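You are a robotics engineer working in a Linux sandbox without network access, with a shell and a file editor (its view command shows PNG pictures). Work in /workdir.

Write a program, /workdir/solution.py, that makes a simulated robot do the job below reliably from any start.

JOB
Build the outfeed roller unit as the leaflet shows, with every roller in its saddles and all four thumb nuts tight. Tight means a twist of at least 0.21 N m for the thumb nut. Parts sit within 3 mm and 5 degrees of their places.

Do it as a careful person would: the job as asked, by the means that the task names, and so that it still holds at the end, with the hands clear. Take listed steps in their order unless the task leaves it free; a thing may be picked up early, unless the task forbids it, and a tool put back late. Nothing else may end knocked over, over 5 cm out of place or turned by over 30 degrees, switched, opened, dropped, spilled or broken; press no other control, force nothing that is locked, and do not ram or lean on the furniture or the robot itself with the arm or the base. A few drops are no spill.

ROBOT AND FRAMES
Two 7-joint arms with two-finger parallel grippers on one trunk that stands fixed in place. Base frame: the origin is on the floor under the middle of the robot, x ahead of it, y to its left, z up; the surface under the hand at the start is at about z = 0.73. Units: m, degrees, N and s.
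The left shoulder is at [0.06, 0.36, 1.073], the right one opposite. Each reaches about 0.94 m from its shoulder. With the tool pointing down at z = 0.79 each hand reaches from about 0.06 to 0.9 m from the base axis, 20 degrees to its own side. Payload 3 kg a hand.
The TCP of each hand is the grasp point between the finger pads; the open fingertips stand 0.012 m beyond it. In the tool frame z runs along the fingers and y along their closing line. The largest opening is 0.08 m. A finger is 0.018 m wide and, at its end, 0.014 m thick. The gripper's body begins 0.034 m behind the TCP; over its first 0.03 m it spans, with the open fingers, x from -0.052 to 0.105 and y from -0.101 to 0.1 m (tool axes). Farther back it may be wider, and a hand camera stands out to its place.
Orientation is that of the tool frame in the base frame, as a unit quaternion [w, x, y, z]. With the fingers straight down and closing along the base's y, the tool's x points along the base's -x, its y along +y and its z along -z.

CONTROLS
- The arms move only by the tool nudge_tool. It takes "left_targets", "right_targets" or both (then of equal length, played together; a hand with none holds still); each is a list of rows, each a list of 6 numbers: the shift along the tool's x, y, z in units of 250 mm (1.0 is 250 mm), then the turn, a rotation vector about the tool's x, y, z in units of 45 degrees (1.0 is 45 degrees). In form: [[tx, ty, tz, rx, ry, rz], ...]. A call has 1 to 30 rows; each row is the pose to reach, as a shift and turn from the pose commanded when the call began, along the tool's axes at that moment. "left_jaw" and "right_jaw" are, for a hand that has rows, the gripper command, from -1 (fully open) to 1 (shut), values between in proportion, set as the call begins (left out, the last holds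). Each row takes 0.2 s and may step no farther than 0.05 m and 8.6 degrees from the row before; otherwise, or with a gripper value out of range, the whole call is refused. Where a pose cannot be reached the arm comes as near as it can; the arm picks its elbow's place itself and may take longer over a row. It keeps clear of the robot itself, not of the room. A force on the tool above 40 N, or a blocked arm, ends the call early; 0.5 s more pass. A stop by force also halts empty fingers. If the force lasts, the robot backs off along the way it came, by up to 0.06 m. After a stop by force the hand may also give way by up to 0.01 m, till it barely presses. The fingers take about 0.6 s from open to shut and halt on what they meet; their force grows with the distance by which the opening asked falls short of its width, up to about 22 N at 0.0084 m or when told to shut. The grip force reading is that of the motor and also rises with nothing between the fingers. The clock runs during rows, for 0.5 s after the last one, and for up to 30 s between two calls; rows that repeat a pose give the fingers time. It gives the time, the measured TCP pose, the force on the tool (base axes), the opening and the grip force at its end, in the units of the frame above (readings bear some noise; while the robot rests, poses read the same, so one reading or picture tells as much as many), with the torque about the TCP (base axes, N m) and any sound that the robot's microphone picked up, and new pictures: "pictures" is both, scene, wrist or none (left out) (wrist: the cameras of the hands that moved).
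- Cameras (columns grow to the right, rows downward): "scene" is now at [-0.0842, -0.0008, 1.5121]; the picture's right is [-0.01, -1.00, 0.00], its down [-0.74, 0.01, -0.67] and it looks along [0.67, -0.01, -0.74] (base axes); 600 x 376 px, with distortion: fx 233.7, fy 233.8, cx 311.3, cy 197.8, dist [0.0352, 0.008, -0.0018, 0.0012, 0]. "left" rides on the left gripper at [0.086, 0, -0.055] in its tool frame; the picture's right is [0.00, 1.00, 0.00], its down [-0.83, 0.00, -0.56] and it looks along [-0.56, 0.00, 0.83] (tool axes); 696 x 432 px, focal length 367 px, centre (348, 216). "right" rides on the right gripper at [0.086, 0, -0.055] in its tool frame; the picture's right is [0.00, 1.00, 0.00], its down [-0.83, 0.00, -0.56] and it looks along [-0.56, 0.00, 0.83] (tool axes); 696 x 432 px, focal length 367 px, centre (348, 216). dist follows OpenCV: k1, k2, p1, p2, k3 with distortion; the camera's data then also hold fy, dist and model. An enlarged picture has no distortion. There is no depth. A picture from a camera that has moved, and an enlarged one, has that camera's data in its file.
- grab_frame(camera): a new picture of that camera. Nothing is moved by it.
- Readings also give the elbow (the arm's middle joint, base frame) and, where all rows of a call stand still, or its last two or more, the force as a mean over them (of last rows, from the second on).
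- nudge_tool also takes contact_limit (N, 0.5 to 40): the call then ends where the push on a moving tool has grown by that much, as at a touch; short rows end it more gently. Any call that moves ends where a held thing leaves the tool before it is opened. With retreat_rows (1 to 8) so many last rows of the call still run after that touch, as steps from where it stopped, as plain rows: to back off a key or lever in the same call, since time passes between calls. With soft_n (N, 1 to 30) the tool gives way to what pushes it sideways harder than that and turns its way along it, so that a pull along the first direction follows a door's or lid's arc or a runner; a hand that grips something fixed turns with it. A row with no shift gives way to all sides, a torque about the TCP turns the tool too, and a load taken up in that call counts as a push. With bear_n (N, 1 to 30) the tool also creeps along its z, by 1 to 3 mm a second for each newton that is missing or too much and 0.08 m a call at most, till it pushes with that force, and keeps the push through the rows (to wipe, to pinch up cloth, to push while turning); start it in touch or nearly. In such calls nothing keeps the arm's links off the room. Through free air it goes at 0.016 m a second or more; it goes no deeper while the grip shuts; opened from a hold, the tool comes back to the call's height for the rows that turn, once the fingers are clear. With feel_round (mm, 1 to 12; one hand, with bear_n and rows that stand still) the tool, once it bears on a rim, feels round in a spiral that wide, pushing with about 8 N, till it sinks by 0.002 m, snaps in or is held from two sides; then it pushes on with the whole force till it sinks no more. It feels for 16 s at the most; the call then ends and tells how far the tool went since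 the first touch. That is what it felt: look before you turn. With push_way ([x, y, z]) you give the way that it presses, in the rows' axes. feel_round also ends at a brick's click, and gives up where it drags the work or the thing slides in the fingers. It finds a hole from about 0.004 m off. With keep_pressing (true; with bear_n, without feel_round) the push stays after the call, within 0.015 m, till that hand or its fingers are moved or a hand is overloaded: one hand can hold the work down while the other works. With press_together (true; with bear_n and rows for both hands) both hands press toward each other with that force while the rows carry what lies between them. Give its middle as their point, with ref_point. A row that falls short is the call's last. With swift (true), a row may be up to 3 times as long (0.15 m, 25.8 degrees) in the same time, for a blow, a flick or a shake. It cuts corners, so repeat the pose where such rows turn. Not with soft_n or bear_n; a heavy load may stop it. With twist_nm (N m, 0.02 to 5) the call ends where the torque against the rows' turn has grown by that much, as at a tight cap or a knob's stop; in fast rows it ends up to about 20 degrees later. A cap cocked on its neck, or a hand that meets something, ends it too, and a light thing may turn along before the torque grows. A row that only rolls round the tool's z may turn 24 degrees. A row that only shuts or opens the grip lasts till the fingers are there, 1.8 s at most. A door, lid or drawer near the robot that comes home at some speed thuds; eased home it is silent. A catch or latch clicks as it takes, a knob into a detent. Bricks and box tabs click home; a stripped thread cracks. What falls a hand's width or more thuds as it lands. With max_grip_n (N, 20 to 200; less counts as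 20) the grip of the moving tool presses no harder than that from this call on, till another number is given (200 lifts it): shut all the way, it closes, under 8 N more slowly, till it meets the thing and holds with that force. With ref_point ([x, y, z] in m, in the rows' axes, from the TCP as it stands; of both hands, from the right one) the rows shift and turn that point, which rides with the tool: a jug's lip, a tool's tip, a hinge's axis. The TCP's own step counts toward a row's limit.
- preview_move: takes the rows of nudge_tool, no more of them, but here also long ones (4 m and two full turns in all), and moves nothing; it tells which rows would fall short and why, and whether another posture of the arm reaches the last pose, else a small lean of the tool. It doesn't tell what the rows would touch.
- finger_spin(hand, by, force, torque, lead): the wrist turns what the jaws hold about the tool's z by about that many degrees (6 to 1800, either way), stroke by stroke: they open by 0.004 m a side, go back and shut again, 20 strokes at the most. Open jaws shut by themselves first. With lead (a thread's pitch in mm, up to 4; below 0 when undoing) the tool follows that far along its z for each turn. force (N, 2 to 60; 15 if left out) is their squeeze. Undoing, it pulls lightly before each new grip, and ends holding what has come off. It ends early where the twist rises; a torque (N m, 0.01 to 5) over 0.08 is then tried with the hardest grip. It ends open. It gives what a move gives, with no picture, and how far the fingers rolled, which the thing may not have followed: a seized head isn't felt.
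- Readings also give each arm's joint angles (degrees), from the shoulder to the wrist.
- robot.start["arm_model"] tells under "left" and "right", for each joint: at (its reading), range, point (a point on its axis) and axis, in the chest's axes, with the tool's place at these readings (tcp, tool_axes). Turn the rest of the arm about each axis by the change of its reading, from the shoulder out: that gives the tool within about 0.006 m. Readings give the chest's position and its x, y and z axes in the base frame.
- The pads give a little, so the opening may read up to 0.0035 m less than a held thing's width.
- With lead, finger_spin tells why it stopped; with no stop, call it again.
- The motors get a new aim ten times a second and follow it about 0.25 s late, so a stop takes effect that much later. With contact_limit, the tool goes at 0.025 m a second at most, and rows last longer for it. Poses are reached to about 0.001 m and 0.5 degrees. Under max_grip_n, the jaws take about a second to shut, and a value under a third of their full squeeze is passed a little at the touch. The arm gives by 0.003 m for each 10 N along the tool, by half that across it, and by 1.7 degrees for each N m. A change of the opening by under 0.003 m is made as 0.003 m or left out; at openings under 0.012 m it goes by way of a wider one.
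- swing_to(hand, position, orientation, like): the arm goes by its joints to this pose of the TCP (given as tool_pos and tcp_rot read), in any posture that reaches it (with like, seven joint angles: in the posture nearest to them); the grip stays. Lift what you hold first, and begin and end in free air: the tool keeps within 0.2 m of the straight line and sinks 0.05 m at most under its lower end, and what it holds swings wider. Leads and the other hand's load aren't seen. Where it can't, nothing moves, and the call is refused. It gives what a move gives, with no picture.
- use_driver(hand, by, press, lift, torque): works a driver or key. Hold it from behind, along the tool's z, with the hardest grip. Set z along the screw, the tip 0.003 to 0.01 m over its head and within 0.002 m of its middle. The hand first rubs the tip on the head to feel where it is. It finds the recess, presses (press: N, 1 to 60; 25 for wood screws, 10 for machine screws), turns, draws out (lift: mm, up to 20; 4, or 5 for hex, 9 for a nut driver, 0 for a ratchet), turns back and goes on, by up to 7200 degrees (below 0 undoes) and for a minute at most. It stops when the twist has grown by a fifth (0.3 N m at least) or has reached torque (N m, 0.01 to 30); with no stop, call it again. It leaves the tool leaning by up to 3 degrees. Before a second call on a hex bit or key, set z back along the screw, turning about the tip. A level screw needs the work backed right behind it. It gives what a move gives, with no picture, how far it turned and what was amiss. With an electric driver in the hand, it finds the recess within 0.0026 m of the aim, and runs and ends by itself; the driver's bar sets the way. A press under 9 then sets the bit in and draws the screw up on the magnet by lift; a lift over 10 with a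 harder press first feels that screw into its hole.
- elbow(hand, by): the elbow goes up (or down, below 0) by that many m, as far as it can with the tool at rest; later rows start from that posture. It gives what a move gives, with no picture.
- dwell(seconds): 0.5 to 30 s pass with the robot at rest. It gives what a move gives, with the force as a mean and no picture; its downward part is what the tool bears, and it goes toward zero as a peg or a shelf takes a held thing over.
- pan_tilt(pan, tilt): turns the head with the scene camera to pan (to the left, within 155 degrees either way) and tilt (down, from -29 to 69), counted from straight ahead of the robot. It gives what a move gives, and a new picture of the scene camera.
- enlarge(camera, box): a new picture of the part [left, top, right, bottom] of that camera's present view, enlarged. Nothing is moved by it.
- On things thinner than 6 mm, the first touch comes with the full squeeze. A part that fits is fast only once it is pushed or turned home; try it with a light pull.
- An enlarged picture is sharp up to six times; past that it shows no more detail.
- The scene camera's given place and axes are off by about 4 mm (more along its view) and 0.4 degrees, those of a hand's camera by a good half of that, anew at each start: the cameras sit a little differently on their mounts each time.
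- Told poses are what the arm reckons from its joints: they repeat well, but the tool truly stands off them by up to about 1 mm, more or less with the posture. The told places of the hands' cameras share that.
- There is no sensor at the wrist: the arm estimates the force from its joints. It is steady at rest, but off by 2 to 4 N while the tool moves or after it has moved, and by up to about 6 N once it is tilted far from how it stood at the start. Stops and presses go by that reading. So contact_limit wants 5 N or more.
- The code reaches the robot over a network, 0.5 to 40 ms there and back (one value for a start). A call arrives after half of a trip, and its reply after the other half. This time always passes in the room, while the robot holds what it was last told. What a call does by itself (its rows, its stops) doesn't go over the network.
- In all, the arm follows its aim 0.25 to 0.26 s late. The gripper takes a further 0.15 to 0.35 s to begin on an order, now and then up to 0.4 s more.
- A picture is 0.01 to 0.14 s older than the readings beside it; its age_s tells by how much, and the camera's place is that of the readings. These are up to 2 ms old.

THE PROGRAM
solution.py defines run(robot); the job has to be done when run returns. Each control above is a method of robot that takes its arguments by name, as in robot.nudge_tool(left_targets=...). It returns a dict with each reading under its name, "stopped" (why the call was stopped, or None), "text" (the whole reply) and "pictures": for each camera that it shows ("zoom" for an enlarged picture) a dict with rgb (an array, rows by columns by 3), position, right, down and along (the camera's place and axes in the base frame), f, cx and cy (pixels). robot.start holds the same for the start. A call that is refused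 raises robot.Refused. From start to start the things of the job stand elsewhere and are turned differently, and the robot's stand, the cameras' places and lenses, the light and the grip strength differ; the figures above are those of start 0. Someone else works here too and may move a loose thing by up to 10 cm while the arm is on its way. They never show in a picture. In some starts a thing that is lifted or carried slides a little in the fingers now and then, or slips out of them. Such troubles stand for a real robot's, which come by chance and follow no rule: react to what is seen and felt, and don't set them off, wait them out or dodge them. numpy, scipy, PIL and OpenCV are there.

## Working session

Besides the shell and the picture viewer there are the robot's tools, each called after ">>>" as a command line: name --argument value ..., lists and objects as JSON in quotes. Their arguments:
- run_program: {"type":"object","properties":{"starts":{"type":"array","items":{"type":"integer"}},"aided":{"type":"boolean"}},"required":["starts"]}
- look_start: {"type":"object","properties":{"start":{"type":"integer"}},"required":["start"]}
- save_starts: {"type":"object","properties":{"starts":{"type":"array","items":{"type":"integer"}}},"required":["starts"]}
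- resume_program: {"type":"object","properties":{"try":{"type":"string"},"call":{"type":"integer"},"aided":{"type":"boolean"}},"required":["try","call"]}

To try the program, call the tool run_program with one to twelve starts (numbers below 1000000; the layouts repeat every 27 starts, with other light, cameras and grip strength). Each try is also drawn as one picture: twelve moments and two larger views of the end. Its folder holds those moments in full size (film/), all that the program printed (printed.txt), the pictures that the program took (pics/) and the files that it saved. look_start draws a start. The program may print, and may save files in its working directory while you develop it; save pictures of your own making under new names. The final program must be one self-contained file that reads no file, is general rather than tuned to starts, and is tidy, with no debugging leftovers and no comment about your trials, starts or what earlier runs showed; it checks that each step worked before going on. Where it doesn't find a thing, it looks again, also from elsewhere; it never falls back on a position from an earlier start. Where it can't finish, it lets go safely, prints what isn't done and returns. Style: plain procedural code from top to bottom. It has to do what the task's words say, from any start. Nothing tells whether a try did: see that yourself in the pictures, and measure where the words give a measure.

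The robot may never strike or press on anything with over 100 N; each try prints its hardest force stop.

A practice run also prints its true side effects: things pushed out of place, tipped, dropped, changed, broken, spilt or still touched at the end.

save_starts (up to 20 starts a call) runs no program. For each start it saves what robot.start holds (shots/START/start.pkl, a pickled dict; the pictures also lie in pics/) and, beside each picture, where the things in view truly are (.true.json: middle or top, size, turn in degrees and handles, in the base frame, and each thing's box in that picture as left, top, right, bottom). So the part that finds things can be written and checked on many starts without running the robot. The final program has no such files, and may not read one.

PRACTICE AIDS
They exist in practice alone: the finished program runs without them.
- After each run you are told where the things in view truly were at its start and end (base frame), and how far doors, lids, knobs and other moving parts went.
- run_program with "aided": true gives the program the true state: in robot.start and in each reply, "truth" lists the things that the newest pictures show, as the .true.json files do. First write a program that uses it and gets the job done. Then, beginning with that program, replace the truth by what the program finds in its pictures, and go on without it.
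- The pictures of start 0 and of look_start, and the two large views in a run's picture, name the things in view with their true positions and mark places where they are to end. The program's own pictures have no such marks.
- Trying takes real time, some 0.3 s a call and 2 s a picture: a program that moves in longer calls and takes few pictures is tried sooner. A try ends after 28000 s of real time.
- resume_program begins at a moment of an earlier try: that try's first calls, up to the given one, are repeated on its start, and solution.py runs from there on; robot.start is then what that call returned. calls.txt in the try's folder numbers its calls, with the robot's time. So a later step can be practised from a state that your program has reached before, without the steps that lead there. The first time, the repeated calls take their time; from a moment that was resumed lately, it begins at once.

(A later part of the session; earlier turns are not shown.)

```bash
cd /workdir && cat src/j_*.py src/k_*.py src/l_*.py
```

```text
# ---------------------------------------------------------------- choosing grips and places

PAD = grid(np.arange(-7.5, 8, 1.5), (0,), np.arange(-4.5, 12, 1.5)) * MM
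LEEWAYS = np.array([7, 11, 17, 25]) * MM
PITCHES = np.arange(-30, 41, 1.5)
SLACK = combined(turns(Z, (0, -12, 12, -24, 24)), np.r_[[np.eye(3)], turns(X, (-14, 14)), turns(Y, (-14, 14))])


def grips_on(model, holds):
    """The ways to hold a part: tool poses in its frame, the widths held, and costs that grow as less of the pads bears."""
    poses, widths, costs = [], [], []
    for middle, across, width, deepest in holds:
        square = frame(np.multiply(middle, MM), np.c_[np.cross(across, np.roll(across, 1)), across, np.roll(across, 1)])
        offsets = grid((0, -4, 4), (0,), [-depth for depth in (3, 5.5, 8, 10, 12.5, 15) if depth <= deepest]) * MM
        grips = combined(square @ frame(rotation=turns(Y, np.arange(0, 360, 7.5))), frame(offsets))
        bearing = np.min([inside(model, apply(grips, PAD + side * (width / 2 - 1.5) * MM * Y)).mean(-1) for side in (-1, 1)], axis=0)
        for grip, share in zip(grips[bearing > 0.15], bearing[bearing > 0.15]):
            poses.append(grip)
            widths.append(width * MM)
            costs.append(0.6 / share + abs((inverse(grip) @ square)[0, 3]) / 0.005)
    return np.array(poses), np.array(widths), np.array(costs)


def tool_costs(job, hand, maps, poses, widths, least_room):
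    """What it costs to put the tool at these poses; infinite where it is out of reach or lacks room."""
    costs = np.where(lean_of(poses) < 56, 0, np.inf)
    costs[costs == 0] = strain(job, hand, poses[costs == 0])
    usable = np.isfinite(costs)
    room = headroom(job, hand, maps, poses[usable], np.broadcast_to(widths, costs.shape)[usable])
    costs[usable] += np.where(room > least_room, np.exp(-np.maximum(room, 0) / (2 * MM)), np.inf)
    return costs


def leeway_at(maps, poses, widths):
    """How much wider than these widths the fingers can open."""
    return LEEWAYS[np.cumprod([finger_room(maps, poses, widths + more) > 0 for more in LEEWAYS[1:]], axis=0).sum(0)]


def seat_places(job, model):
    """The free seats, each in all the ways that a part fits it."""
    return combined(model.seats[free_seats(job, model)], frame(rotation=model.symmetries))


def seating_costs(job, hand, maps, model, grips, widths, least_room):
    """The cost of each place in the free seats for each grip. Nothing may lie on the seat; a nut has to lie on the
    tool's axis, to be spun; and a rail held by its end hangs too loosely."""
    places = job.base.pose @ seat_places(job, model)
    costs = tool_costs(job, hand, maps, places[:, None] @ grips, widths + LEEWAYS[0], least_room)
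    costs[height_over(maps.fine, places[:, None, :3, 3] + 6 * MM * spokes(Z, 4)) < -3 * MM] = np.inf
    if model is NUT:
        costs[:, (lean_of(grips) > 4) | (np.linalg.norm(inverse(grips)[:, :2, 3], axis=1) > 1.3 * MM)] = np.inf
    if model is RAIL:
        costs[:, abs(grips[:, 0, 3]) > 0.1] = np.inf
    return costs


def landing_costs(model, grips):
    """The cost of setting a part down, for each grip and pitch of the tool: it grows with the quarter turns that the
    part still lacks to stand upright, and with the angle by which it drops onto a face."""
    ups = np.einsum("sij,gjk,pk->gpsi", model.symmetries, grips[:, :3, :3], tool_turn(0, PITCHES)[:, 2], optimize=True)
    drop, quarters = arc(abs(ups).max((2, 3))), np.round(arc(ups[..., 2].max(2)) / 90)
    slope = 90 - arc(abs(ups[:, :, 0, 0])) if model.outline else 0
    too_far = np.maximum(drop - 23, 0) + np.maximum(slope - 1.5, 0)
    return 18 * quarters + (drop / 15) ** 2 + 10 * too_far + (PITCHES / 25) ** 2


def best_grip(job, part, hand, holds, slack, maps):
    """The best of these holds, taken askew by any of these turns, such that the part can go to a seat or else be set
    down in a handier way. Grips that were tried at this place before are shunned."""
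    model = part.model
    ground = cv2.erode(relief(job, part).fine, np.ones((11, 11)))
    gap = np.clip(height_over(ground, apply(part.pose, np.r_[model.corners, model.points])), -2.5 * MM, 3 * MM)
    near = Record(fine=maps.fine + gap, coarse=maps.coarse + gap)
    grips, widths, weakness = grips_on(model, holds)
    alike = model.symmetries[::3 if len(slack) > 1 and model is NUT else 1]
    poses = frame(part.pose[:3, 3], combined(slack, part.pose[:3, :3] @ alike))[:, None] @ grips
    costs = tool_costs(job, hand, near, poses, widths + LEEWAYS[0], 0)
    usable = np.isfinite(costs)
    if not usable.any():
        return []
    costs[usable] += 0.02 / leeway_at(near, poses[usable], np.broadcast_to(widths, costs.shape)[usable])
    costs += np.repeat((angle_of(slack) / 9) ** 2 + 3 * (len(slack) > 1), len(alike))[:, None]
    for tried in job.tried:
        if distance(tried, part.pose) < 0.1 and distance(tried, poses[usable]).min() < 0.01:
            costs += 4 * np.exp(-(angle_of(tried[:3, :3].T @ poses[..., :3, :3]) / 18) ** 2)
    (usable,) = np.nonzero(usable.any(0))
    onward = np.minimum(seating_costs(job, hand, relief(job, part), model, grips[usable], widths[usable], 0.3 * MM).min(0),
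                        7 + landing_costs(model, grips[usable]).min(1))
    total = costs.min(0)[usable] + weakness[usable] + onward
    best = usable[total.argmin()]
    pose = poses[costs[:, best].argmin(), best]
    return [Record(hand=hand, pose=pose, held=inverse(grips[best]), width=widths[best],
                   opening=widths[best] + leeway_at(near, pose, widths[best]), cost=total.min() + 0.3 * (hand != job.hand))]


def plan_grip(job, part, hands):
    """The best way to take a part, or None. If need be, a rail is taken by an end, and a small part a little askew."""
    holds, maps = part.model.holds, relief(job, part)
    plans = [plan for hand in hands for plan in best_grip(job, part, hand, holds, SLACK[:1], maps)]
    if all(plan.cost > 16 for plan in plans):
        if part.model is RAIL:
            maps.fine = np.maximum(maps.fine, relief(job).fine - 2.5 * MM)
            plans += [plan for hand in hands for plan in best_grip(job, part, hand, END_HOLDS, SLACK[:1], maps)]
        elif not part.model.outline:
            plans += [plan for hand in hands for plan in best_grip(job, part, hand, holds, SLACK[1:], maps)]
    return min(plans, key=lambda plan: plan.cost, default=None)


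def plan_seat(job, hand):
    """The seat for the carried part and its place there, in the base's frame; None if no seat can be reached."""
    part = job.load
    costs = seating_costs(job, hand, relief(job), part.model, inverse(part.held)[None], np.array([part.width]), -1.5 * MM)[:, 0]
    costs += 1.5 * part.tries * job.chance.random(len(costs))
    return seat_places(job, part.model)[costs.argmin()] if np.isfinite(costs.min()) else None


def plan_rest(job, hand):
    """The tool's pose to set the carried part down: on a level place with room around it, within reach of a hand that
    also reaches a free seat, and if it lies on its side, then with its top towards the robot."""
    part, maps, count = job.load, relief(job), 4000
    landing = landing_costs(part.model, inverse(part.held)[None])[0]
    choice = job.chance.choice(np.flatnonzero(landing < landing.min() + 5), count)
    yaws = job.chance.normal(90 * job.chance.integers(0, 4, count), 8 if part.model.outline else 25)
    places = frame(apply(job.base.pose, job.chance.uniform((-0.37, -0.16, 0), (0.37, 0.16, 0), (count, 3))),
                   tool_turn(yaws, PITCHES[choice]) @ part.held[:3, :3])
    body = apply(places, np.r_[part.model.corners, part.model.points[::3], 0.5 * part.model.corners])
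    poses = raised(places, -height_over(maps.fine, body)) @ inverse(part.held)
    costs = landing[choice] + 4 * places[:, 0, 2] + tool_costs(job, hand, maps, poses, part.width + LEEWAYS[0], 0)
    for margin, bump, cost in ((3, 2.5, 100), (14, 2.5, 6), (28, 2.5, 4), (55, 45, 6)):
        square = np.ones((2 * margin + 1,) * 2)
        level = heights_at(cv2.dilate(maps.fine, square), body).max(1) - heights_at(cv2.erode(maps.fine, square), body).min(1)
        costs += cost * (level > bump * MM)
    upright = frame((poses @ part.held)[:, :3, 3], tool_turn())
    seats = job.base.pose @ seat_places(job, part.model)
    onward = [np.minimum(strain(job, either, upright), 20)
              + 100 * max(distance(seats, frame(job.shoulders[either])).min(initial=2) - 0.8, 0) for either in HANDS]
    costs += np.min(onward, axis=0) + 0.1 * np.max(onward, axis=0) + 4 * distance(poses, tool_pose(job, hand))
    return poses[costs.argmin()] if costs.min() < 95 else part.origin @ inverse(part.held)


# ---------------------------------------------------------------- handling the parts

TWIST = 0.32


def beside(job, hand, pose, height, model):
    """A pose over this one, to its side and towards the end of a long part, for a second view."""
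    ahead = 0.02 + model.size[0] / 4
    poses = raised(pose @ frame([(ahead, -0.045, 0), (ahead, 0.045, 0), (0, -0.045, 0), (0, 0.045, 0), (0, 0, 0)]), height)
    return poses[np.argmin(np.minimum(strain(job, hand, poses), 50) + (0, 0, 5, 5, 20))]


def is_holding(job, hand, part):
    return abs(opening(job, hand) - part.width + MM) < 3 * MM


def measure_load(job, hand, view):
    """Measures how the carried part sits in the fingers: as it was gripped, unless it has clearly slid since.
    Tells whether it is held and could be made out."""
    if not is_holding(job, hand, job.load):
        return False
    part, views = job.load, [in_tool_frame(view)]
    screens = [Record(model=thing.model, pose=inverse(view.tool) @ thing.pose) for thing in job.things]
    how = dict(screens=screens, tolerance=0.3 * MM, reaches=(2, 1.2, 0.8, 0.5, 0.4), prior=part.gripped)
    found = best_fit(views, part.model, [part.held], trust=(0.4, 0.2, 0.4, 0.3, 1, 0.15), **how)
    moved = distance(found.pose, part.gripped) > 2 * MM
    if found.support < 0.6 or moved:
        slides = grid((0, -4, 4), (0,), (0, -4, 4, 8)) * MM
        tips = turns(Y, np.array([0, -1, 1]) * (4 if part.model.outline else 14))
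        starts = [frame(part.held[:3, 3] + slide, tip @ part.held[:3, :3]) for slide in slides for tip in tips]
        slid = best_fit(views, part.model, starts, trust=(4, 0.2, 6, 0.3, 15, 0.15), **how)
        if slid.support > max(found.support + (-0.02 if moved else 0.12), 0.48):
            found, part.gripped = slid, slid.pose
    if found.support > 0.3:
        part.held = found.pose
    return found.support > 0.3


def carrying_view(job, hand):
    """Measures the carried part, and gives the view without it; None if the part couldn't be measured."""
    view = snap(job, hand)
    if not measure_load(job, hand, view):
        return None
    job.load.pose = view.tool @ job.load.held
    return masked_view(view, bodies_of([job.load]))


def look_closely(job, part, plan):
    """Measures a part from beside and from over a planned grip. Tells whether it lies loose where it was thought to."""
    expected = part.pose
    views = [look_from(job, plan.hand, pose)
             for pose in (beside(job, plan.hand, plan.pose, 0.09, part.model), raised(plan.pose, 0.04))]
    return (find_again(job, views, part) and part.seat is None and distance(part.pose, expected) < 0.012
            and shows(views[-1], part, others_than(job, part)))


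def take(job, part, plan):
    """Grips a part and lifts it. Tells whether it is held."""
    hand = plan.hand
    if not travel(job, hand, raised(plan.pose, 0.03), plan.opening):
        return False
    move(job, hand, plan.pose, contact_limit=8)
    if distance(tool_pose(job, hand), plan.pose) < 2.5 * MM:
        set_jaws(job, hand, 0)
        part.held = part.gripped = shifted(plan.held, (inverse(tool_pose(job, hand)) @ plan.pose)[:3, 3] * (1, 0, 1))
        part.width, part.origin = plan.width, plan.pose @ plan.held
        if is_holding(job, hand, part):
            job.things, job.load = others_than(job, part), part
        else:
            set_jaws(job, hand, plan.opening)
    move(job, hand, raised(plan.pose, 0.04))
    return job.load is part


def let_go(job, hand):
    """Opens the fingers, rises, and looks where the part has come to lie."""
    part, pose = job.load, tool_pose(job, hand)
    set_jaws(job, hand, part.width + leeway_at(relief(job), pose, part.width))
    part.pose, job.load = pose @ part.held, None
    job.things.append(part)
    check(job, hand, part)


def check(job, hand, part):
    """Rises from a part and measures it from two sides. Tells whether it is in a seat."""
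    pose = tool_pose(job, hand)
    move(job, hand, raised(pose, 0.04))
    views = [look_from(job, hand, pose) for pose in (raised(pose, 0.04), beside(job, hand, pose, 0.08, part.model))]
    if distance(pose, job.base.pose) < 0.19:
        measure_unit(job, [masked_view(view, bodies_of([part])) for view in views])
    return find_again(job, views, part) and part.seat is not None


def set_down(job, hand):
    """Sets the carried part down on a free place; if it has slipped out, notes where to seek it."""
    for _ in range(4):
        goal = plan_rest(job, hand)
        if opening(job, hand) < 5 * MM or travel(job, hand, raised(goal, 0.02), clearance=0.01):
            break
    if opening(job, hand) > 5 * MM:
        move(job, hand, raised(goal, 0.004), raised(goal, -0.001), contact_limit=7)
    if opening(job, hand) > 5 * MM:
        let_go(job, hand)
    else:
        job.load, job.last_seen = None, tool_pose(job, hand)[:3, 3]


def seat_as_seen(job, view, place):
    """Where the carried part is to go. A saddle goes by its rail, which has play on the studs."""
    seat = job.base.pose @ place
    if job.load.model is not SADDLE:
        return seat
    rail = min(things_of(job, RAIL), key=lambda rail: distance(rail.pose, seat))
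    seen = best_fit([view], RAIL, [rail.pose], others_than(job, rail), reaches=(1.5, 1, 0.7), trust=(0.6, 0.6, 0.2, 0.1, 0.1, 0.2))
    return seen.pose @ inverse(rail.pose) @ seat


def insert(job, hand):
    """Brings the carried part to a seat and pushes it home, if need be a little to one side. Tells whether it is there."""
    part, model = job.load, job.load.model
    rest = 7.3 * MM * (model is NUT)
    place = plan_seat(job, hand) if carrying_view(job, hand) else None
    if place is None:
        return False
    lookout = beside(job, hand, job.base.pose @ place @ inverse(part.held), model.entry + 0.06, model)
    far = carrying_view(job, hand) if travel(job, hand, lookout, clearance=0.015) else None
    if not far:
        return False
    measure_unit(job, [far])
    for nudge in ((0, 0), (0, 0), (1, 0), (-1, 0), (0, 1), (0, -1)):
        over = raised(job.base.pose @ place @ inverse(part.held), model.entry + 0.012)
        near = carrying_view(job, hand) if travel(job, hand, over) else None
        if not near or plan_seat(job, hand) is None:
            return False
        job.base.seen = measure_unit(job, [far, near])
        if not job.base.seen:
            return False
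        seat = raised(seat_as_seen(job, near, place), rest)
        turned = frame(rotation=turn(Z, 0.4 * nudge[1] * (model in (RAIL, KEEPER))))
        goal = seat @ turned @ inverse(part.held) @ frame(np.r_[nudge, 0] * MM * (1, model not in (RAIL, KEEPER), 0))
        move(job, hand, raised(goal, model.entry - rest + 0.005))
        move(job, hand, raised(goal, model.entry - rest + 0.003), raised(goal, -0.7 * MM), contact_limit=10)
        carrying_view(job, hand)
        across, up, angle = misfit(model, tool_pose(job, hand) @ part.held, seat)
        if is_holding(job, hand, part) and across < 2.5 and up < min(model.entry / MM / 3, 6) and angle < 6:
            return True
        move(job, hand, raised(goal, model.entry + 0.012))
    return False


def spin(job, hand):
    """Spins the nut between the fingers on. Tells whether the twist rose to the torque wanted."""
    reply = note(job, job.robot.finger_spin(hand=hand, by=1800, force=15, torque=TWIST, lead=1.25))
    return "torque asked" in (reply["stopped"] or "")


def tighten(job, nut):
    """Goes on spinning a nut, taking it anew each time, till it is seen to be down and felt to be tight."""
    for _ in range(6):
        poses = frame(raised(nut.pose, 0.0098)[:3, 3], tool_turn(np.arange(0, 360, 15)))
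        hand = job.hand = min(HANDS, key=lambda hand: strain(job, hand, poses).min() + (hand != job.hand))
        goal = poses[np.argmin(strain(job, hand, poses))]
        if not travel(job, hand, raised(goal, 0.025), 0.044) or not move(job, hand, goal, contact_limit=8):
            continue
        resisted = spin(job, hand)
        if not check(job, hand, nut):
            return
        nut.tight = resisted and misfit(NUT, nut.pose, job.base.pose @ NUT.seats[nut.seat])[1] < 1.2
        if nut.tight:
            return


def fit_part(job, part):
    """One try to bring a part nearer to its seat."""
    part.tries += 1
    rough = plan_grip(job, part, HANDS)
    if rough is None:
        return
    hand = job.hand = rough.hand
    plan = plan_grip(job, part, [hand]) if look_closely(job, part, rough) else None
    job.tried.append((plan or rough).pose)
    if plan is None or not take(job, part, plan):
        return
    if not insert(job, hand):
        set_down(job, hand)
    elif part.model is not NUT:
        let_go(job, hand)
    else:
        spin(job, hand)
        let_go(job, hand)
        if part.seat is not None:
            tighten(job, part)


# ---------------------------------------------------------------- the job

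def new_job(robot):
    """All that the program knows, as it stands at the start."""
    start = robot.start
    job = Record(robot=robot, readings=dict(start), things=[], tried=[], base=None, load=None, last_seen=None, floor=TABLE,
                 hand="right", chance=np.random.default_rng(0), shoulders={}, mounts={}, corrections={}, shots={}, lenses={})
    for hand in HANDS:
        job.shoulders[hand] = np.add(start["arm_model"][hand]["point"][0], start["chest position"])
        job.mounts[hand] = inverse(tool_pose(job, hand)) @ camera_pose(start["pictures"][hand])
        job.corrections[hand], job.shots[hand] = np.eye(4), []
        job.lenses[hand] = in_tool_frame(tool_view(job, hand, start["pictures"][hand]))
    return job


def fit_all(job, model):
    """Seats all parts of a kind, the nearest first, but those last that give trouble. Tells whether that worked."""
    searches = 0
    for _ in range(12 + 6 * model.count):
        if not job.base.seen and not survey(job, job.base.pose[:3, 3]):
            break
        if job.last_seen is not None:
            search_near(job, model)
        if not free_seats(job, model):
            break
        if all(part.tries >= 6 for part in loose_parts(job, model)):
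            if searches == 4:
                break
            searches += 1
            search(job, model)
        if loose_parts(job, model):
            fit_part(job, min(loose_parts(job, model), key=lambda part: (part.tries // 3, distance(part.pose, job.base.pose))))
    return not free_seats(job, model)


def build(job):
    """Goes through the leaflet's steps, as far as they succeed."""
    middle = overview(job)
    if not survey(job, middle) and not survey(job, middle, 0.33, 0.6):
        return
    for model in PARTS:
        if not fit_all(job, model):
            return
    for nut in things_of(job, NUT):
        if not nut.tight:
            tighten(job, nut)


def clear_hands(job):
    """Sets down what is still held, and takes both arms away from the work."""
    for hand in (job.hand, other_hand(job.hand)):
        try:
            if job.load is not None:
                set_down(job, hand)
            park(job, hand)
        except (job.robot.Refused, Stuck) as trouble:
            print(f"The {hand} hand may not be clear: {trouble}")
            job.load = None


def report(job):
    missing = [f"{len(free_seats(job, model))} x {model.name} not in place" for model in PARTS if free_seats(job, model)]
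    missing += ["a thumb nut not tight" for nut in things_of(job, NUT) if nut.seat is not None and not nut.tight]
    print("Not done: " + ", ".join(missing) if missing else "The roller unit is built and its thumb nuts are tight.")


def run(robot):
    job = new_job(robot)
    try:
        for hand in HANDS:
            park(job, hand)
            calibrate(job, hand, [doubled_picture(job, hand)])
        build(job)
    except (robot.Refused, Stuck) as trouble:
        print("Stopped:", trouble)
    clear_hands(job)
    report(job)
```

```bash
cd /workdir && python3 dev/brief.py 017_start13 | cut -c1-260; cat dev/trace.py | head -120
```

```text
## 017_start13 (13 plain) 
survey True [sid [70 67] sad [71 69 66 72 68 63 64 47] rol [62 64 62 56] kee [68 66] thu [63 64 77 66] bas [68] mat [76] rol [69] sti [86] lea [59]]
c105 rai (839,215,756) l c9.1 w32+25 l0 noseat noins:p68 down
c126 rai#1 (537,60,756) r c5.0 w26+11 l8 S0
c180 sad (464,48,745) u0.9 l c4.4 w24+17 l26 S4
c234 sad (853,-43,740) r c7.7 w24+25 l30 REF S3
c264 sad (822,-101,749) notake:p112
c270 sad#1 (821,-100,749) +sad? LOST:p114 notake:p114 searched
c302 sad (890,-25,749) u-0.0 LOST:p124 notake:p124 +sad searched
c336 sad (812,-152,750) r c5.5 w16+25 l15 load!w15.2:p137 load!w15.2:p139 +sad? LOST:p141 searched
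c368 sad (756,-69,804) u0.0 +sad? LOST:p143 notake:p143 searched
c376 sad (775,-87,767) u0.9 +sad LOST:p145 notake:p145 searched
c384 sad (732,-53,796) u-0.5 +sad? LOST:p147 notake:p147 searched
c390 sad (711,-82,780) u-0.9 r c28.1 w22+25 l13 notake:p149
c403 sad#1 (711,-78,771) u0.1 +sad? LOST:p151 notake:p151 searched
c409 sad (749,-94,769) u-0.2 LOST:p153 notake:p153 searched
c437 sad (469,-260,746) u0.9 r c5.7 w16+25 l14 S1
c463 sad (677,-353,741) u0.1 r c4.2 w16+25 l0 e(1,0,8) noins:p171 e(-1,0,-7) down
c491 sad#1 (677,7,768) r c4.2 w16+25 l0 e(1,1,7) noins:p177 e(0,-1,-6) down
c515 sad#2 (676,41,768) r c4.2 w16+25 l0 e(2,1,7) noins:p183 e(-1,0,-6) down
c539 sad#3 (683,65,768) r c4.2 w16+25 l0 e(1,0,8) noins:p189 e(-1,-1,-8) down
c563 sad#4 (676,13,768) r c4.3 w16+25 l0 e(2,0,6) noins:p195 e(-1,0,-6) down
c589 sad#5 (679,32,768) r c6.8 w16+25 l23 e(1,0,7) noins:p201 e(0,1,-7) down +sad searched
c688 sad (666,64,768) LOST:p253 notake:p253 +sad? searched
c719 sad (615,164,802) u0.9 LOST:p261 notake:p261 +sad searched
c755 sad (665,64,768) r c6.3 w16+25 l0 e(1,0,6) noins:p272 e(-1,0,-6) down
c783 sad#1 (659,13,768) r c6.6 w16+25 l22 e(2,0,7) noins:p278 e(-1,1,-7) down
c807 sad#2 (655,18,767) r c4.8 w16+25 l0 e(2,1,7) noins:p284 e(-1,-1,-6) down
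c833 sad#3 (682,15,769) r c5.4 w16+25 l0 e(2,0,6) noins:p290 e(-1,0,-6) +sad LOST:p292 down +sad searched
c885 sad (674,59,769) r c5.0 w16+25 l0 e(1,0,6) noins:p302 e(-1,0,-6) down
c914 sad#1 (653,2,769) r c4.2 w16+25 l0 e(1,0,7) e(2,1,23) e(1,0,7) e(2,0,23) e(1,1,7) e(1,1,24) e(2,0,7) e(2,0,23) e(1,0,8) e(1,1,24) e(1,0,8) e(2,1,24) noins:p320 down
c973 sad#2 (659,97,768) r c4.2 w16+25 l0 e(0,0,21) e(2,0,6) e(2,1,22) e(0,0,21) e(1,0,21) noseat noins:p335 down
c1024 sad (740,78,797) u-1.0 +sad? LOST:p339 notake:p339 searched
c1030 sad (563,129,750) u-0.5 +sad LOST:p341 notake:p341 searched
c1036 sad (603,103,794) u-0.1 +sad LOST:p343 notake:p343 searched
c1042 sad (591,87,808) u-0.1 LOST:p345 notake:p345 searched
c1072 sad#3 (665,11,768) l c7.9 w16+25 l22 REF S6 +sad searched
c1316 str (659,-306,753) r c2.0 w22+25 l0 STOP[nudge_tool stopped in row 2 (right hand): the held thing left the] load!w0.0:p454 noins:p454 down +str searched
c1422 nut (854,-175,738) r c11.0 w29+25 l15 noseat noins:p483 down
c1443 nut#1 (611,-172,747) r c2.3 w29+25 l0 sp1070 S3 sp980 S3 sp138 S3
c1532 nut (834,-290,748) r c9.7 w29+25 l7 noseat noins:p512 +nut LOST:p514 down searched
c1555 nut (554,-180,746) +nut LOST:p516 notake:p516 searched
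c1563 nut (555,-181,746) +nut LOST:p518 notake:p518 searched
c1569 nut (555,-180,746) LOST:p520 notake:p520 +nut searched
c1595 nut (555,-181,746) LOST:p527 notake:p527 searched +nut searched
c1702 nut (554,-180,747) +nut LOST:p583 notake:p583 searched
c1707 nut (555,-180,746) LOST:p585 notake:p585 +nut searched
c1739 nut (602,-41,785) u-0.0 NOGRIP
c1739 nut#1 (602,-41,785) u-0.0 NOGRIP
c1739 nut#2 (602,-41,785) u-0.0 NOGRIP
c1739 nut#3 (602,-41,785) u-0.0 NOGRIP
c1739 nut#4 (602,-41,785) u-0.0 NOGRIP
c1739 nut#5 (602,-41,785) u-0.0 NOGRIP +nut searched
c1814 nut (555,-180,746) +nut LOST:p641 notake:p641 searched
c1819 nut (554,-243,761) u0.7 +nut LOST:p643 notake:p643 searched
c1827 nut (568,-244,754) u-0.2 LOST:p645 notake:p645 +nut searched
c1859 nut (555,-180,745) LOST:p653 notake:p653 +nut searched
c1891 nut (555,-180,746) +nut LOST:p661 notake:p661 searched
c1897 nut (445,-208,738) u0.8 LOST:p663 notake:p663 searched +nut searched
c2008 nut (755,-11,776) u-0.1 NOGRIP
c2008 nut#1 (755,-11,776) u-0.1 NOGRIP
c2008 nut#2 (755,-11,776) u-0.1 NOGRIP
c2008 nut#3 (755,-11,776) u-0.1 NOGRIP
c2008 nut#4 (755,-11,776) u-0.1 NOGRIP
c2008 nut#5 (755,-11,776) u-0.1 NOGRIP +nut searched
The roller unit is built and its thumb nuts are tight.
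END real 3419


import pickle, time, traceback
np.set_printoptions(precision=1, suppress=True, linewidth=200)
S = Record(calls=0, pics=3, job=None, truth=[], states={}, t0=time.time())
MODELS = {m.name: m for m in (*PARTS, BASE, MAT, RACK, STICKS, LEAFLET)}
def say(*a): print('[%d c%d p%d]' % (S.job.readings['t'] if S.job else 0, S.calls, S.pics), *a, flush=True)
class Proxy:
    def __init__(s, r): s.r = r; s.start = r.start; s.Refused = r.Refused
    def __getattr__(s, n):
        f = getattr(s.r, n)
        def call(**k):
            try: r = f(**k)
            except s.Refused as e:
                say('   REFUSED', n, str(e)[:60], np.round(k.get('position', 0), 2), np.round(k.get('like', 0)), S.job.readings[k.get('hand', 'left') + '_joint angles']); raise
            S.calls += 1; S.pics += len(r.get('pictures') or {})
            if r.get('pictures') and r.get('truth'): S.truth = r['truth']
            if r.get('stopped'): say('   STOP', n, r['stopped'][:150])
            if 'sound' in r['text'].lower() or 'thud' in r['text']: say('   SOUND', [l for l in r['text'].splitlines() if 'sound' in l.lower() or 'thud' in l])
            if n == 'finger_spin': say('   spin', r.get('fingers rolled'), r.get('strokes'))
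            return r
        return call
def wrap(name, after=None, before=None):
    f = globals()[name]
    def w(*a, **k):
        c = before(*a, **k) if before else None
        r = f(*a, **k)
        if after: after(r, c, *a, **k)
        return r
    globals()[name] = w
def mm(v): return np.round(np.asarray(v) * 1e3, 1)
def rv(R): return np.round(Rotation.from_matrix(R).as_rotvec(degrees=True), 1)
def terr(part):
    T = [t for t in S.truth if part.model.name.split()[-1] in t['name']]
    if not T: return ''
    e = min((part.pose[:3, 3] - t['centre'] for t in T), key=np.linalg.norm)
    return 'terr %s' % mm(e) if np.linalg.norm(e) < .03 else 'terr -'
def pack(job):
    d = {k: v for k, v in vars(job).items() if k not in ('robot', 'things', 'base', 'shots', 'lenses', 'readings', 'load')}
    d['things'] = [{**vars(t), 'model': t.model.name} for t in job.things]
    d['lenses'] = {h: {**vars(l), 'levels': None, 'open': cv2.imencode('.png', l.open)[1]} for h, l in job.lenses.items()}
    return pickle.dumps(d)
def unpack(robot, blob):
    d = pickle.loads(blob)
    job = Record(**d); job.robot = robot; job.readings = dict(robot.start); job.load = None; job.shots = {h: [] for h in HANDS}
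    job.things = [Record(**{**t, 'model': MODELS[t['model']]}) for t in d['things']]; job.base = things_of(job, BASE)[0]
    job.lenses = {h: Record(**{**l, 'open': cv2.imdecode(l['open'], 0)}) for h, l in d['lenses'].items()}
    return job
def b_fit(job, part):
    S.states[S.calls] = pack(job)
    say('==', part.model.name, 'try', part.tries, 'at', mm(part.pose[:3, 3]).astype(int), 'up', part.pose[2, :3].round(1), 'real %.0f' % (time.time() - S.t0))
wrap('fit_part', before=b_fit)
wrap('park', before=lambda job, h: setattr(S, 'job', job))
wrap('plan_grip', lambda p, c, job, part, hands: (p is None or len(hands) == 1) and say(' grip', None if p is None else '%s c%.1f w%.0f+%.0f lean %.0f held %s' % (p.hand, p.cost, p.width * 1e3, (p.opening - p.width) * 1e3, lean_of(p.pose), mm(p.held[:3, 3]))))
wrap('find_again', lambda r, c, job, v, part, *a: say(' found', r, 'seat', part.seat, 'sup %.2f' % support(v, part.model, part.pose, others_than(job, part)), 'moved', mm((part.pose - c)[:3, 3]), terr(part)), lambda job, v, part, *a: part.pose)
wrap('look_closely', lambda r, c, job, *a: r or say(' take False (look)'))
wrap('plan_seat', lambda r, c, job, h: r is None and say('  noseat', mm(job.load.held[:3, 3]), rv(job.load.held[:3, :3])))
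wrap('measure_load', lambda r, c, job, h, v: say('  load', r, 'w%.1f' % (opening(job, h) * 1e3), 'sup %.2f' % support([in_tool_frame(v)], job.load.model, job.load.held, (), .3 * MM), 'd', mm((job.load.held - c)[:3, 3]), rv(job.load.held[:3, :3] @ c[:3, :3].T)), lambda job, h, v: job.load.held)
wrap('measure_unit', lambda r, c, job, v: say('  unit', r, mm((job.base.pose - c)[:3, 3]), np.round(Rotation.from_matrix(job.base.pose[:3, :3] @ c[:3, :3].T).as_rotvec(degrees=True), 2).tolist()), lambda job, v: job.base.pose)
def a_move(r, c, job, h, *g, **k):
    p = tool_pose(job, h); e = mm((p - g[-1])[:3, 3])
    if not r or (k.get('contact_limit') and 0 < e[2] + 1 < 99) or abs(e).max() > 2.5 or angle_of(p[:3, :3].T @ g[-1][:3, :3]) > 1: say('   move', h, r, 'err', e, rv(p[:3, :3] @ g[-1][:3, :3].T), 'goal', mm(g[-1][:3, 3]).astype(int), 'lean %.0f' % lean_of(g[-1]), job.readings[h + '_joint angles'])
wrap('move', a_move)
for n in ('insert', 'take', 'set_down', 'tighten', 'search', 'search_near'): wrap(n, lambda r, c, job, *a, n=n: say(' ' + n, r))
wrap('survey', lambda r, c, job, *a: say('survey', r, [(m.name[:3], [int(100 * t.support) for t in things_of(job, m)]) for m in MODELS.values()]))
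wrap('add_part', lambda r, c, job, f, l: c < len(job.things) and S.states and say(' added', f.model.name, mm(f.pose[:3, 3]).astype(int), '%.2f' % f.support, terr(f)), lambda job, f, l: len(job.things))
S.log = []
def tag(v, c, job, h): v.n = S.pics
wrap('snap', tag)
def pv(v): return {**vars(v), 'levels': None, 'open': cv2.imencode('.png', v.open)[1]}
def pt(ts): return [{**vars(t), 'model': t.model.name} for t in ts]
wrap('measure_unit', before=lambda job, vs: S.log.append(('unit', [pv(v) for v in vs], pt(job.things), S.truth, job.load and job.load.model.name, job.hand)))
wrap('measure_load', before=lambda job, h, v: S.log.append(('load', [pv(v)], pt(job.things), S.truth, pt([job.load])[0], h)))
wrap('find_again', before=lambda job, vs, part, *a: S.log.append(('again', [pv(v) for v in vs], pt(job.things), S.truth, job.things.index(part), job.hand)))
RESUME = None
STOP_AT = None
plain_fit_all = fit_all
def fit_all(job, model): return model.name != STOP_AT and plain_fit_all(job, model)
plain_run = run
def run(robot):
    robot = Proxy(robot)
    if RESUME:
        import base64
        S.calls = RESUME[0]; S.job = unpack(robot, base64.b64decode(RESUME[1]))
        globals().update(new_job=lambda r: S.job, overview=lambda job: None, calibrate=lambda *a: None)
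        real = survey
        def first(job, *a):
            globals()['survey'] = real
            return True
        globals()['survey'] = first
    try: plain_run(robot)
    except Exception: print(traceback.format_exc())
    pickle.dump(S.states, open('states.pkl', 'wb')); pickle.dump(S.log, open('log.pkl', 'wb'))
    say('END real %.0f' % (time.time() - S.t0))
    print(' ' * 3000)
```

```bash
cd /workdir && python3 dev/brief.py 017_start10 | cut -c1-260; ls runs | tail; ls runs/017_start10 | head -20
```

```text
## 017_start10 (11 plain) 
survey True [sid [77 63] sad [71 67 64 67 65 69 61 53] rol [64 59 54 48] kee [66 64] thu [70 66 64 60] bas [74] mat [77] rol [74] sti [89] lea [70]]
c111 rai (855,-41,754) r c10.1 w32+25 l15 noseat noins:p72 down
c134 rai#1 (589,-67,755) r c6.3 w26+7 l7 S0
c160 sad (533,-118,749) r c2.3 w24+25 l0 e(2,0,9) e(0,0,8) e(0,0,9) e(0,0,8) e(1,0,9) e(0,0,9) noins:p98 down
c219 sad#1 (702,-31,767) r c2.3 w24+25 l0 S3
c243 sad (517,-69,744) u0.8 r c5.3 w16+25 l9 load!w15.5:p114 S1
c269 sad (740,-248,750) r c4.2 w16+25 l0 e(1,0,10) e(0,0,10) S5
c333 sad (543,-230,751) r c3.6 w24+25 l15 e(1,0,8) S4
c417 sad (918,-319,739) u-0.0 r c33.0 w24+25 l30 noseat noins:p165 REF down
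c440 sad#1 (706,-53,764) u-0.0 +sad LOST:p169 notake:p169 searched
c448 sad (705,-52,763) u-0.0 +sad LOST:p171 notake:p171 searched
c452 sad (705,-53,763) u-0.0 +sad? LOST:p173 notake:p173 searched
c456 sad (727,-168,775) u-0.0 LOST:p175 notake:p175 searched +sad? searched
c568 sad (795,-160,811) u-1.0 notake:p235
c575 sad#1 (804,-158,799) u0.5 +sad? LOST:p237 notake:p237 searched
c581 sad (817,-108,753) u-1.0 NOGRIP
c581 sad#1 (817,-108,753) u-1.0 NOGRIP
c581 sad#2 (817,-108,753) u-1.0 NOGRIP
c581 sad#3 (817,-108,753) u-1.0 NOGRIP
c581 sad#4 (817,-108,753) u-1.0 NOGRIP
c581 sad#5 (817,-108,753) u-1.0 NOGRIP +sad searched
c760 sad (704,-52,765) u-0.0 l c25.9 w24+25 l30 noseat noins:p356 down
c782 sad#1 (715,-77,765) l c5.9 w16+25 l15 load!w15.5:p364 S6
c808 rol (724,241,759) NOGRIP
c808 rol#1 (724,241,759) NOGRIP
c808 rol#2 (724,241,759) NOGRIP
c886 rol#3 (724,241,759) l c2.7 w36+25 l15 S0
c912 str (709,-352,752) r c2.0 w22+25 l0 STOP[nudge_tool stopped in row 4 (right hand): the held thing left the] noins:p401 down +str searched
c946 str (701,-350,752) r c3.3 w22+25 l0 e(0,0,16) e(0,1,5) e(1,0,6)
c984 str#1 (647,-40,803) r c2.0 w22+25 l5 e(0,0,6) e(0,0,5)
c1012 str#2 (646,-40,804) l c2.1 w22+25 l9 S1
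c1066 nut (795,-222,745) +nut LOST:p447 notake:p447 searched
c1072 nut (830,-263,758) +nut LOST:p449 notake:p449 searched
c1078 nut (859,-239,747) r c11.3 w29+25 l15 noseat noins:p452 down
c1244 nut#1 (699,-396,744) r c9.3 w29+25 l0 noseat noins:p495 down
c1264 nut#2 (574,235,744) l c3.3 w29+25 l0 sp970 e(-17,-5,-13) S2 sp1120 e(-16,-5,-13) S2 sp326 S2
The roller unit is built and its thumb nuts are tight.
END real 2469
014_start3
015_start1
015_start2
015_start3
015_start8
016_start2
017_start1
017_start10
017_start13
017_start5
calls.txt
film
film.png
log.pkl
pics
printed.txt
solution.py
states.pkl
```

```bash
cd /workdir && cat dev/seg.sh; dev/seg.sh 017_start13 264 376 | cut -c1-200; dev/seg.sh 017_start13 463 491 | cut -c1-200
```

```text
#!/bin/bash
awk "/c$2 p[0-9]+\] ==/{p=1} /c$3 p[0-9]+\] ==/{p=0} p" /workdir/runs/$1/printed.txt | grep -v -E "STOP.*as much" | sed -E 's/ +/ /g; s/\[ /[/g; s/^\[[0-9]+ /[/; s/(lean [0-9]+) \[.*/\1/' | cut -c1-${4:-140}
[c264 p110] == saddle try 0 at [822 -101 749] up [-0. 0. 1.] real 365
[c270 p112] found True seat None sup 0.48 moved [-0.3 1.5 -0.3] terr -
[c270 p112] take False (look)
[c270 p112] == saddle try 1 at [821 -100 749] up [-0. -0. 1.] real 370
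[c276 p114] added saddle [890 -25 749] 0.52 terr -
[c276 p114] found False seat None sup 0.14 moved [0. 0. 0.] terr -
[c276 p114] take False (look)
[c276 p114] search_near None
[c276 p114] == saddle try 0 at [464 -33 741] up [-0. -0. 1.] real 387
[c282 p116] found True seat None sup 0.75 moved [-1. 0.1 -0.3] terr [-1.7 0.2 -0.2]
[c282 p116] grip right c4.8 w16+25 lean 0 held [0. -0. 15.]
[c284 p116] move right True err [-0.1 0.3 -0.2] [-0. -0.1 -0.2] goal [463 -33 755] lean 0
[c286 p116] take True
[c287 p117] load True w15.5 sup 0.62 d [0.1 0.1 -0. ] [-0. -0.3 0. ]
[c291 p118] load True w15.5 sup 0.68 d [-0. 0. 0.1] [-0. -0.1 0. ]
[c291 p118] unit True [-0.9 0.1 -0. ] [0.0, -0.0, 0.05]
[c293 p119] load True w15.5 sup 0.66 d [0. -0.2 0. ] [0. 0.1 -0. ]
[c293 p119] unit True [0.1 -0. -0.1] [0.0, 0.0, 0.06]
[c295 p119] move right True err [0.5 0.5 0.6] [0.2 -0. -0.1] goal [593 154 794] lean 0
[c296 p120] load True w15.5 sup 0.46 d [-0.1 0. -0.1] [-0. -0.5 0. ]
[c296 p120] insert True
[c302 p122] unit True [-0.1 -0.1 -0. ] [0.01, -0.0, -0.06]
[c302 p122] found True seat 7 sup 0.73 moved [-0.7 -0.7 0. ] terr [-1.3 -0.1 0.1]
[c302 p122] == saddle try 0 at [890 -25 749] up [-0.8 -0.5 -0. ] real 412
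[c308 p124] found False seat None sup 0.17 moved [0. 0. 0.] terr -
[c308 p124] take False (look)
[c336 p131] added saddle [812 -152 750] 0.72 terr [-0.7 -0.2 0.9]
[c336 p131] search_near None
[c336 p131] == saddle try 0 at [812 -152 750] up [0. 0. 1.] real 441
[c344 p133] found True seat None sup 0.75 moved [0.1 1.4 -1.3] terr [-0.6 1.2 -0.5]
[c344 p133] grip right c5.5 w16+25 lean 15 held [0. -0. 15.]
[c346 p133] move right True err [-0.1 -0.2 1. ] [0.1 -0.2 0.1] goal [812 -154 764] lean 15
[c348 p133] take True
[c349 p134] load True w15.2 sup 0.87 d [1.5 -0. 0.7] [-0. 18.9 -0. ]
[c351 p135] load True w15.2 sup 0.76 d [-0. 0. -0.] [-0. 0.1 0. ]
[c351 p135] unit True [-0.5 0.5 0.9] [-0.0, 0.01, 0.2]
[c353 p136] load True w15.2 sup 0.72 d [-0. -0. 0.] [0. 0. -0.]
[c353 p136] unit True [0.2 -0.2 0.3] [0.0, -0.0, -0.0]
[c355 p136] move right True err [-0.1 0.5 4.3] [0.1 0.1 -0. ] goal [741 -40 795] lean 34
[c356 p137] load False w15.2 sup 0.35 d [0. 0. 0.] [0. 0. 0.]
[c357 p137] move right True err [-0.7 -0.1 -4.6] [-0.2 0.3 -0.1] goal [741 -40 817] lean 34
[c359 p138] load True w15.2 sup 0.74 d [-0. 0. -0.] [0. -0. -0.]
[c359 p138] unit True [0. -0.1 0.1] [0.0, -0.0, -0.03]
[c361 p138] move right True err [0.4 -0. 4. ] [0.1 -0.1 -0.5] goal [740 -40 795] lean 34
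[c362 p139] load False w15.2 sup 0.17 d [0. 0. 0.] [0. 0. 0.]
[c362 p139] insert True
[c364 p139] move right True err [-0.8 -0.1 -3.3] [0. 0. 0.] goal [741 -40 839] lean 34
[c368 p141] unit True [-0.3 0.5 -0.4] [-0.01, -0.01, -0.08]
[c368 p141] added saddle [756 -69 804] 0.47 terr -
[c368 p141] found False seat None sup 0.58 moved [-0.7 -0.3 0.2] terr [-1.3 0.6 0.4]
[c368 p141] search_near None
[c368 p141] == saddle try 0 at [756 -69 804] up [-0.1 1. 0. ] real 476
[c376 p143] added saddle [775 -87 767] 0.50 terr -
[c376 p143] found False seat None sup 0.19 moved [0. 0. 0.] terr -
[c376 p143] take False (look)
[c376 p143] search_near None
[c463 p167] == saddle try 0 at [677 -353 741] up [-1. -0.1 0.1] real 719
[c469 p169] found True seat None sup 0.80 moved [-0. -0.2 -1. ] terr [-0.9 0.9 -0.3]
[c469 p169] grip right c4.2 w16+25 lean 0 held [0. -0. 12.5]
[c473 p169] move right True err [-0.3 0.8 0.5] [-0.1 -0.1 -0. ] goal [677 -354 753] lean 0
[c475 p169] take True
[c476 p170] load True w15.5 sup 0.66 d [-0.4 0.1 -0.6] [-0. 0.1 0. ]
[c480 p171] load True w15.5 sup 0.67 d [0. 0. 0.1] [-0. 0.2 0. ]
[c480 p171] unit True [-0.3 0.4 0.7] [-0.02, -0.0, -0.01]
[c481 p171] move right False err [1. 0.5 7.7] [0.3 -0.2 -0.1] goal [740 -31 814] lean 0
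[c481 p171] insert False
[c482 p171] move right False err [-0.7 0. -6.7] [-0.1 0.1 0. ] goal [741 -31 903] lean 1
[c485 p171] move right False err [-0.1 0.3 0.9] [-0. 0. -0.3] goal [677 7 780] lean 1
[c491 p173] unit True [0.8 0.1 0.6] [0.01, -0.02, 0.07]
[c491 p173] found True seat None sup 0.73 moved [-0.1 -0.2 -0.9] terr [-0.3 -0.1 0.2]
[c491 p173] set_down None
```

```bash
cd /workdir && cat dev/why.py dev/load.py dev/rl.py
```

```text
from rl import *
run=sys.argv[1]; ims=[]
for kind,vs,ts,truth,k,h in loadlog(run):
    if kind=='again' and vs[-1]['n'] in map(int,sys.argv[2:]):
        T=logthings(ts); part=T[k]; V=[logview(run,p) for p in vs]; before=part.pose
        job=Record(things=T,base=[t for t in T if t.model is BASE][0],floor=[t for t in T if t.model is MAT][0].pose[2,3]-.009); others=others_than(job,part)
        def spy(view,p,scr):
            _,n,m,s,L=match_edges(view,p.model,p.pose,.9*MM,scr); W=L[:,None] if p.model.outline else (n@view.pose[:3,:3]@spokes(Z,12).T)**4
            return round(float(np.min(agreement(m,s,.6*MM)@W/(W.sum(0)+2))),2)
        g['spot']=lambda *a:None
        r=find_again(job,V,part)
        print(vs[-1]['n'],r,mm(before[:3,3]),mm(part.pose[:3,3]),part.pose[2,:3],'sup %.2f'%support(V,part.model,part.pose,others),[spy(v,part,others) for v in V],'possible',is_possible(job,part),'floor',mm(job.floor),[(t['centre'],t['yaw'],t['tilt']) for t in truth if part.model.name.split()[-1] in t['name'] and np.linalg.norm(part.pose[:3,3]-t['centre'])<.12])
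        ims+=[full(v,[(part.model,part.pose)],.6) if part.model.outline else cv2.resize(crop(v,[(part.model,part.pose)],part.pose[:3,3],100,2)[76:324],(418,259)) for v in V]
save(ims,4)
from rl import *
run=sys.argv[1]; ims=[]
for kind,vs,ts,truth,load,h in loadlog(run):
    if kind=='load' and vs[-1]['n'] in map(int,sys.argv[2:]):
        v=logview(run,vs[0]); part=logthings([load])[0]; T=logthings(ts)
        job=Record(things=T,load=part,readings={h+'_grip_width':part.width-.001})
        r=measure_load(job,h,v); pose=v.tool@part.held
        tr=[(mm(pose[:3,3]-t['centre']),t['yaw'],t['tilt']) for t in truth if part.model.name.split()[-1] in t['name'] and np.linalg.norm(pose[:3,3]-t['centre'])<.02]
        print(v.n,r,'held',mm(part.held[:3,3]),part.held[:3,2],'sup %.2f'%support([in_tool_frame(v)],part.model,part.held,(),.3*MM),tr)
        ims.append(crop(v,[(part.model,pose)],pose[:3,3],100,2,mask=False))
save(ims,4)
import sys; sys.path.insert(0,'/workdir/dev')
from d10 import *
import cv2
np.set_printoptions(precision=2,suppress=True,linewidth=200)
MODELS = {m.name: m for m in (*PARTS, BASE, MAT, RACK, STICKS, LEAFLET)}
def state(run,call):
    st=pickle.load(open(f'/workdir/runs/{run}/states.pkl','rb')); k=max([c for c in st if c<=call] or [min(st)]); d=pickle.loads(st[k])
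    job=Record(**{'tried':[],**d}); job.load=None; job.readings={h+'_grip_width':.08 for h in HANDS}
    job.things=[Record(**{**t,'model':MODELS[t['model']]}) for t in d['things']]; job.base=things_of(job,BASE)[0]
    job.lenses={h:Record(**{**l,'open':cv2.imdecode(l['open'],0)}) for h,l in d['lenses'].items()}
    return job
def pics(run): return sorted((int(os.path.basename(f).split('_')[0]),f[:-4]) for f in glob.glob(f'/workdir/runs/{run}/pics/*.png'))
def getview(job,run,n,w=.08):
    f=pics(run)[n-1][1]; h=f.split('_')[-1]; job.readings[h+'_grip_width']=w
    p=loadpic(f); v=tool_view(job,h,p); v.rgb=p['rgb']; v.hand=h; return v
def crop(v,things,at,half=70,scale=4,gamma=.6,mask=True):
    im=(255*(v.rgb/255.)**gamma).astype(np.uint8)
    if mask: im=np.where(v.open[...,None]>0,im,im//2+np.uint8([0,0,50]))
    im=cv2.resize(im,None,fx=scale,fy=scale,interpolation=cv2.INTER_CUBIC)
    for (m,p),col in zip(things,[(255,0,0),(0,255,0),(0,255,255)]*9): im=draw(g,v,[(m,p)],im,scale,col)
    c=project(v,np.asarray(at))[0]; x,y=(np.clip(c,half,np.array(v.open.shape[::-1])-half)*scale).astype(int); h=half*scale
    return im[y-h:y+h,x-h:x+h]
def mm(v): return np.round(np.asarray(v)*1e3,1)
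def rv(R): return np.round(Rotation.from_matrix(R).as_rotvec(degrees=True),2)
def logview(run,pv):
    f=pics(run)[pv['n']-1][1]; p=loadpic(f); v=make_view(p); vars(v).update({k:x for k,x in pv.items() if k not in('levels','open')}); v.open=cv2.imdecode(pv['open'],0); v.rgb=p['rgb']; return v
def logthings(ts): return [Record(**{**t,'model':MODELS[t['model']]}) for t in ts]
def loadlog(run): return pickle.load(open(f'/workdir/runs/{run}/log.pkl','rb'))
def full(v,things,scale=1.3,gamma=.6):
    im=(255*(v.rgb/255.)**gamma).astype(np.uint8); im=cv2.resize(im,None,fx=scale,fy=scale,interpolation=cv2.INTER_CUBIC)
    for (m,p),col in zip(things,[(255,0,0),(0,255,0),(0,255,255)]*19): im=draw(g,v,[(m,p)],im,scale,col)
    return im
def save(ims,cols=2,name='a'):
    ims=list(ims)+[np.zeros_like(ims[0])]*(-len(ims)%cols)
    cv2.imwrite(f'/workdir/v/{name}.png',np.vstack([np.hstack(ims[i:i+cols]) for i in range(0,len(ims),cols)])[...,::-1])
```

```bash
cd /workdir && ./py dev/why.py 017_start13 141 514 516 112 && dev/seg.sh 017_start10 417 452 | cut -c1-200
```

```text
112 True [ 822.  -101.5  749.9] [ 821.7 -100.   749.6] [-0. -0.  1.] sup 0.48 [0.64, 0.14] possible True floor 729.6 [([0.813, -0.152, 0.75], 87.0, 0)]
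141 False [741.3 -32.1 784.2] [740.7 -32.4 784.4] [-0.51 -0.11  0.85] sup 0.59 [0.47, 0.52] possible False floor 730.3 [([0.742, 0.029, 0.78], 90.0, 0), ([0.742, -0.033, 0.784], 90.0, 30)]
514 False [ 555.1 -180.3  747. ] [ 555.1 -179.6  745.9] [-0. -0.  1.] sup 0.73 [0.6, 0.58] possible False floor 730.8 []
516 False [ 554.8 -180.5  746.5] [ 555.4 -181.7  745.7] [ 0. -0.  1.] sup 0.81 [0.72, 0.68] possible False floor 730.8 []
[c417 p162] == saddle try 0 at [918 -319 739] up [-0. 1. -0.] real 508
[c423 p164] found True seat None sup 0.83 moved [0.1 1.2 -2. ] terr [-0.6 -0.2 -0.6]
[c423 p164] grip right c33.0 w24+25 lean 30 held [0. -0. 15.]
[c425 p164] move right True err [0.1 0.3 0.9] [-0.1 -0.1 0.1] goal [911 -315 750] lean 30
[c427 p164] take True
[c428 p165] load True w23.4 sup 0.69 d [-0.2 0. -0.3] [0. -0.1 0. ]
[c428 p165] noseat [-0.4 0. 15.5] [46.6 46.6 81. ]
[c428 p165] insert False
[c429 p165] REFUSED swing_to it found no way there; nothing moved [0.7 -0.1 1. ] [24. 41. 0. 72. 0. 74. 30.] [9.1, 52.4, -7.5, 63.9, -11.6, 
[c434 p165] move right True err [-0. -0. 0.5] [-0.1 -0.2 -0.1] goal [705 -53 782] lean 9
[c440 p167] unit True [0.1 0.3 0.1] [-0.01, 0.01, 0.12]
[c440 p167] found True seat None sup 0.77 moved [2.7 -0.3 -4. ] terr [1.1 -0.8 -1. ]
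[c440 p167] set_down None
[c440 p167] == saddle try 1 at [706 -53 764] up [-0. 1. -0.] real 529
[c448 p169] added saddle [705 -52 763] 0.73 terr [0.7 0.2 -1.5]
[c448 p169] found False seat None sup 0.74 moved [-0.5 1. -0.7] terr [0.6 0.2 -1.7]
[c448 p169] take False (look)
[c448 p169] search_near None
[c448 p169] == saddle try 0 at [705 -52 763] up [0. 1. -0.] real 540
[c452 p171] added saddle [705 -53 763] 0.70 terr [0.8 0. -1.5]
[c452 p171] found False seat None sup 0.71 moved [-0.1 -0.1 -0.1] terr [0.7 0.1 -1.6]
[c452 p171] take False (look)
[c452 p171] search_near None
```

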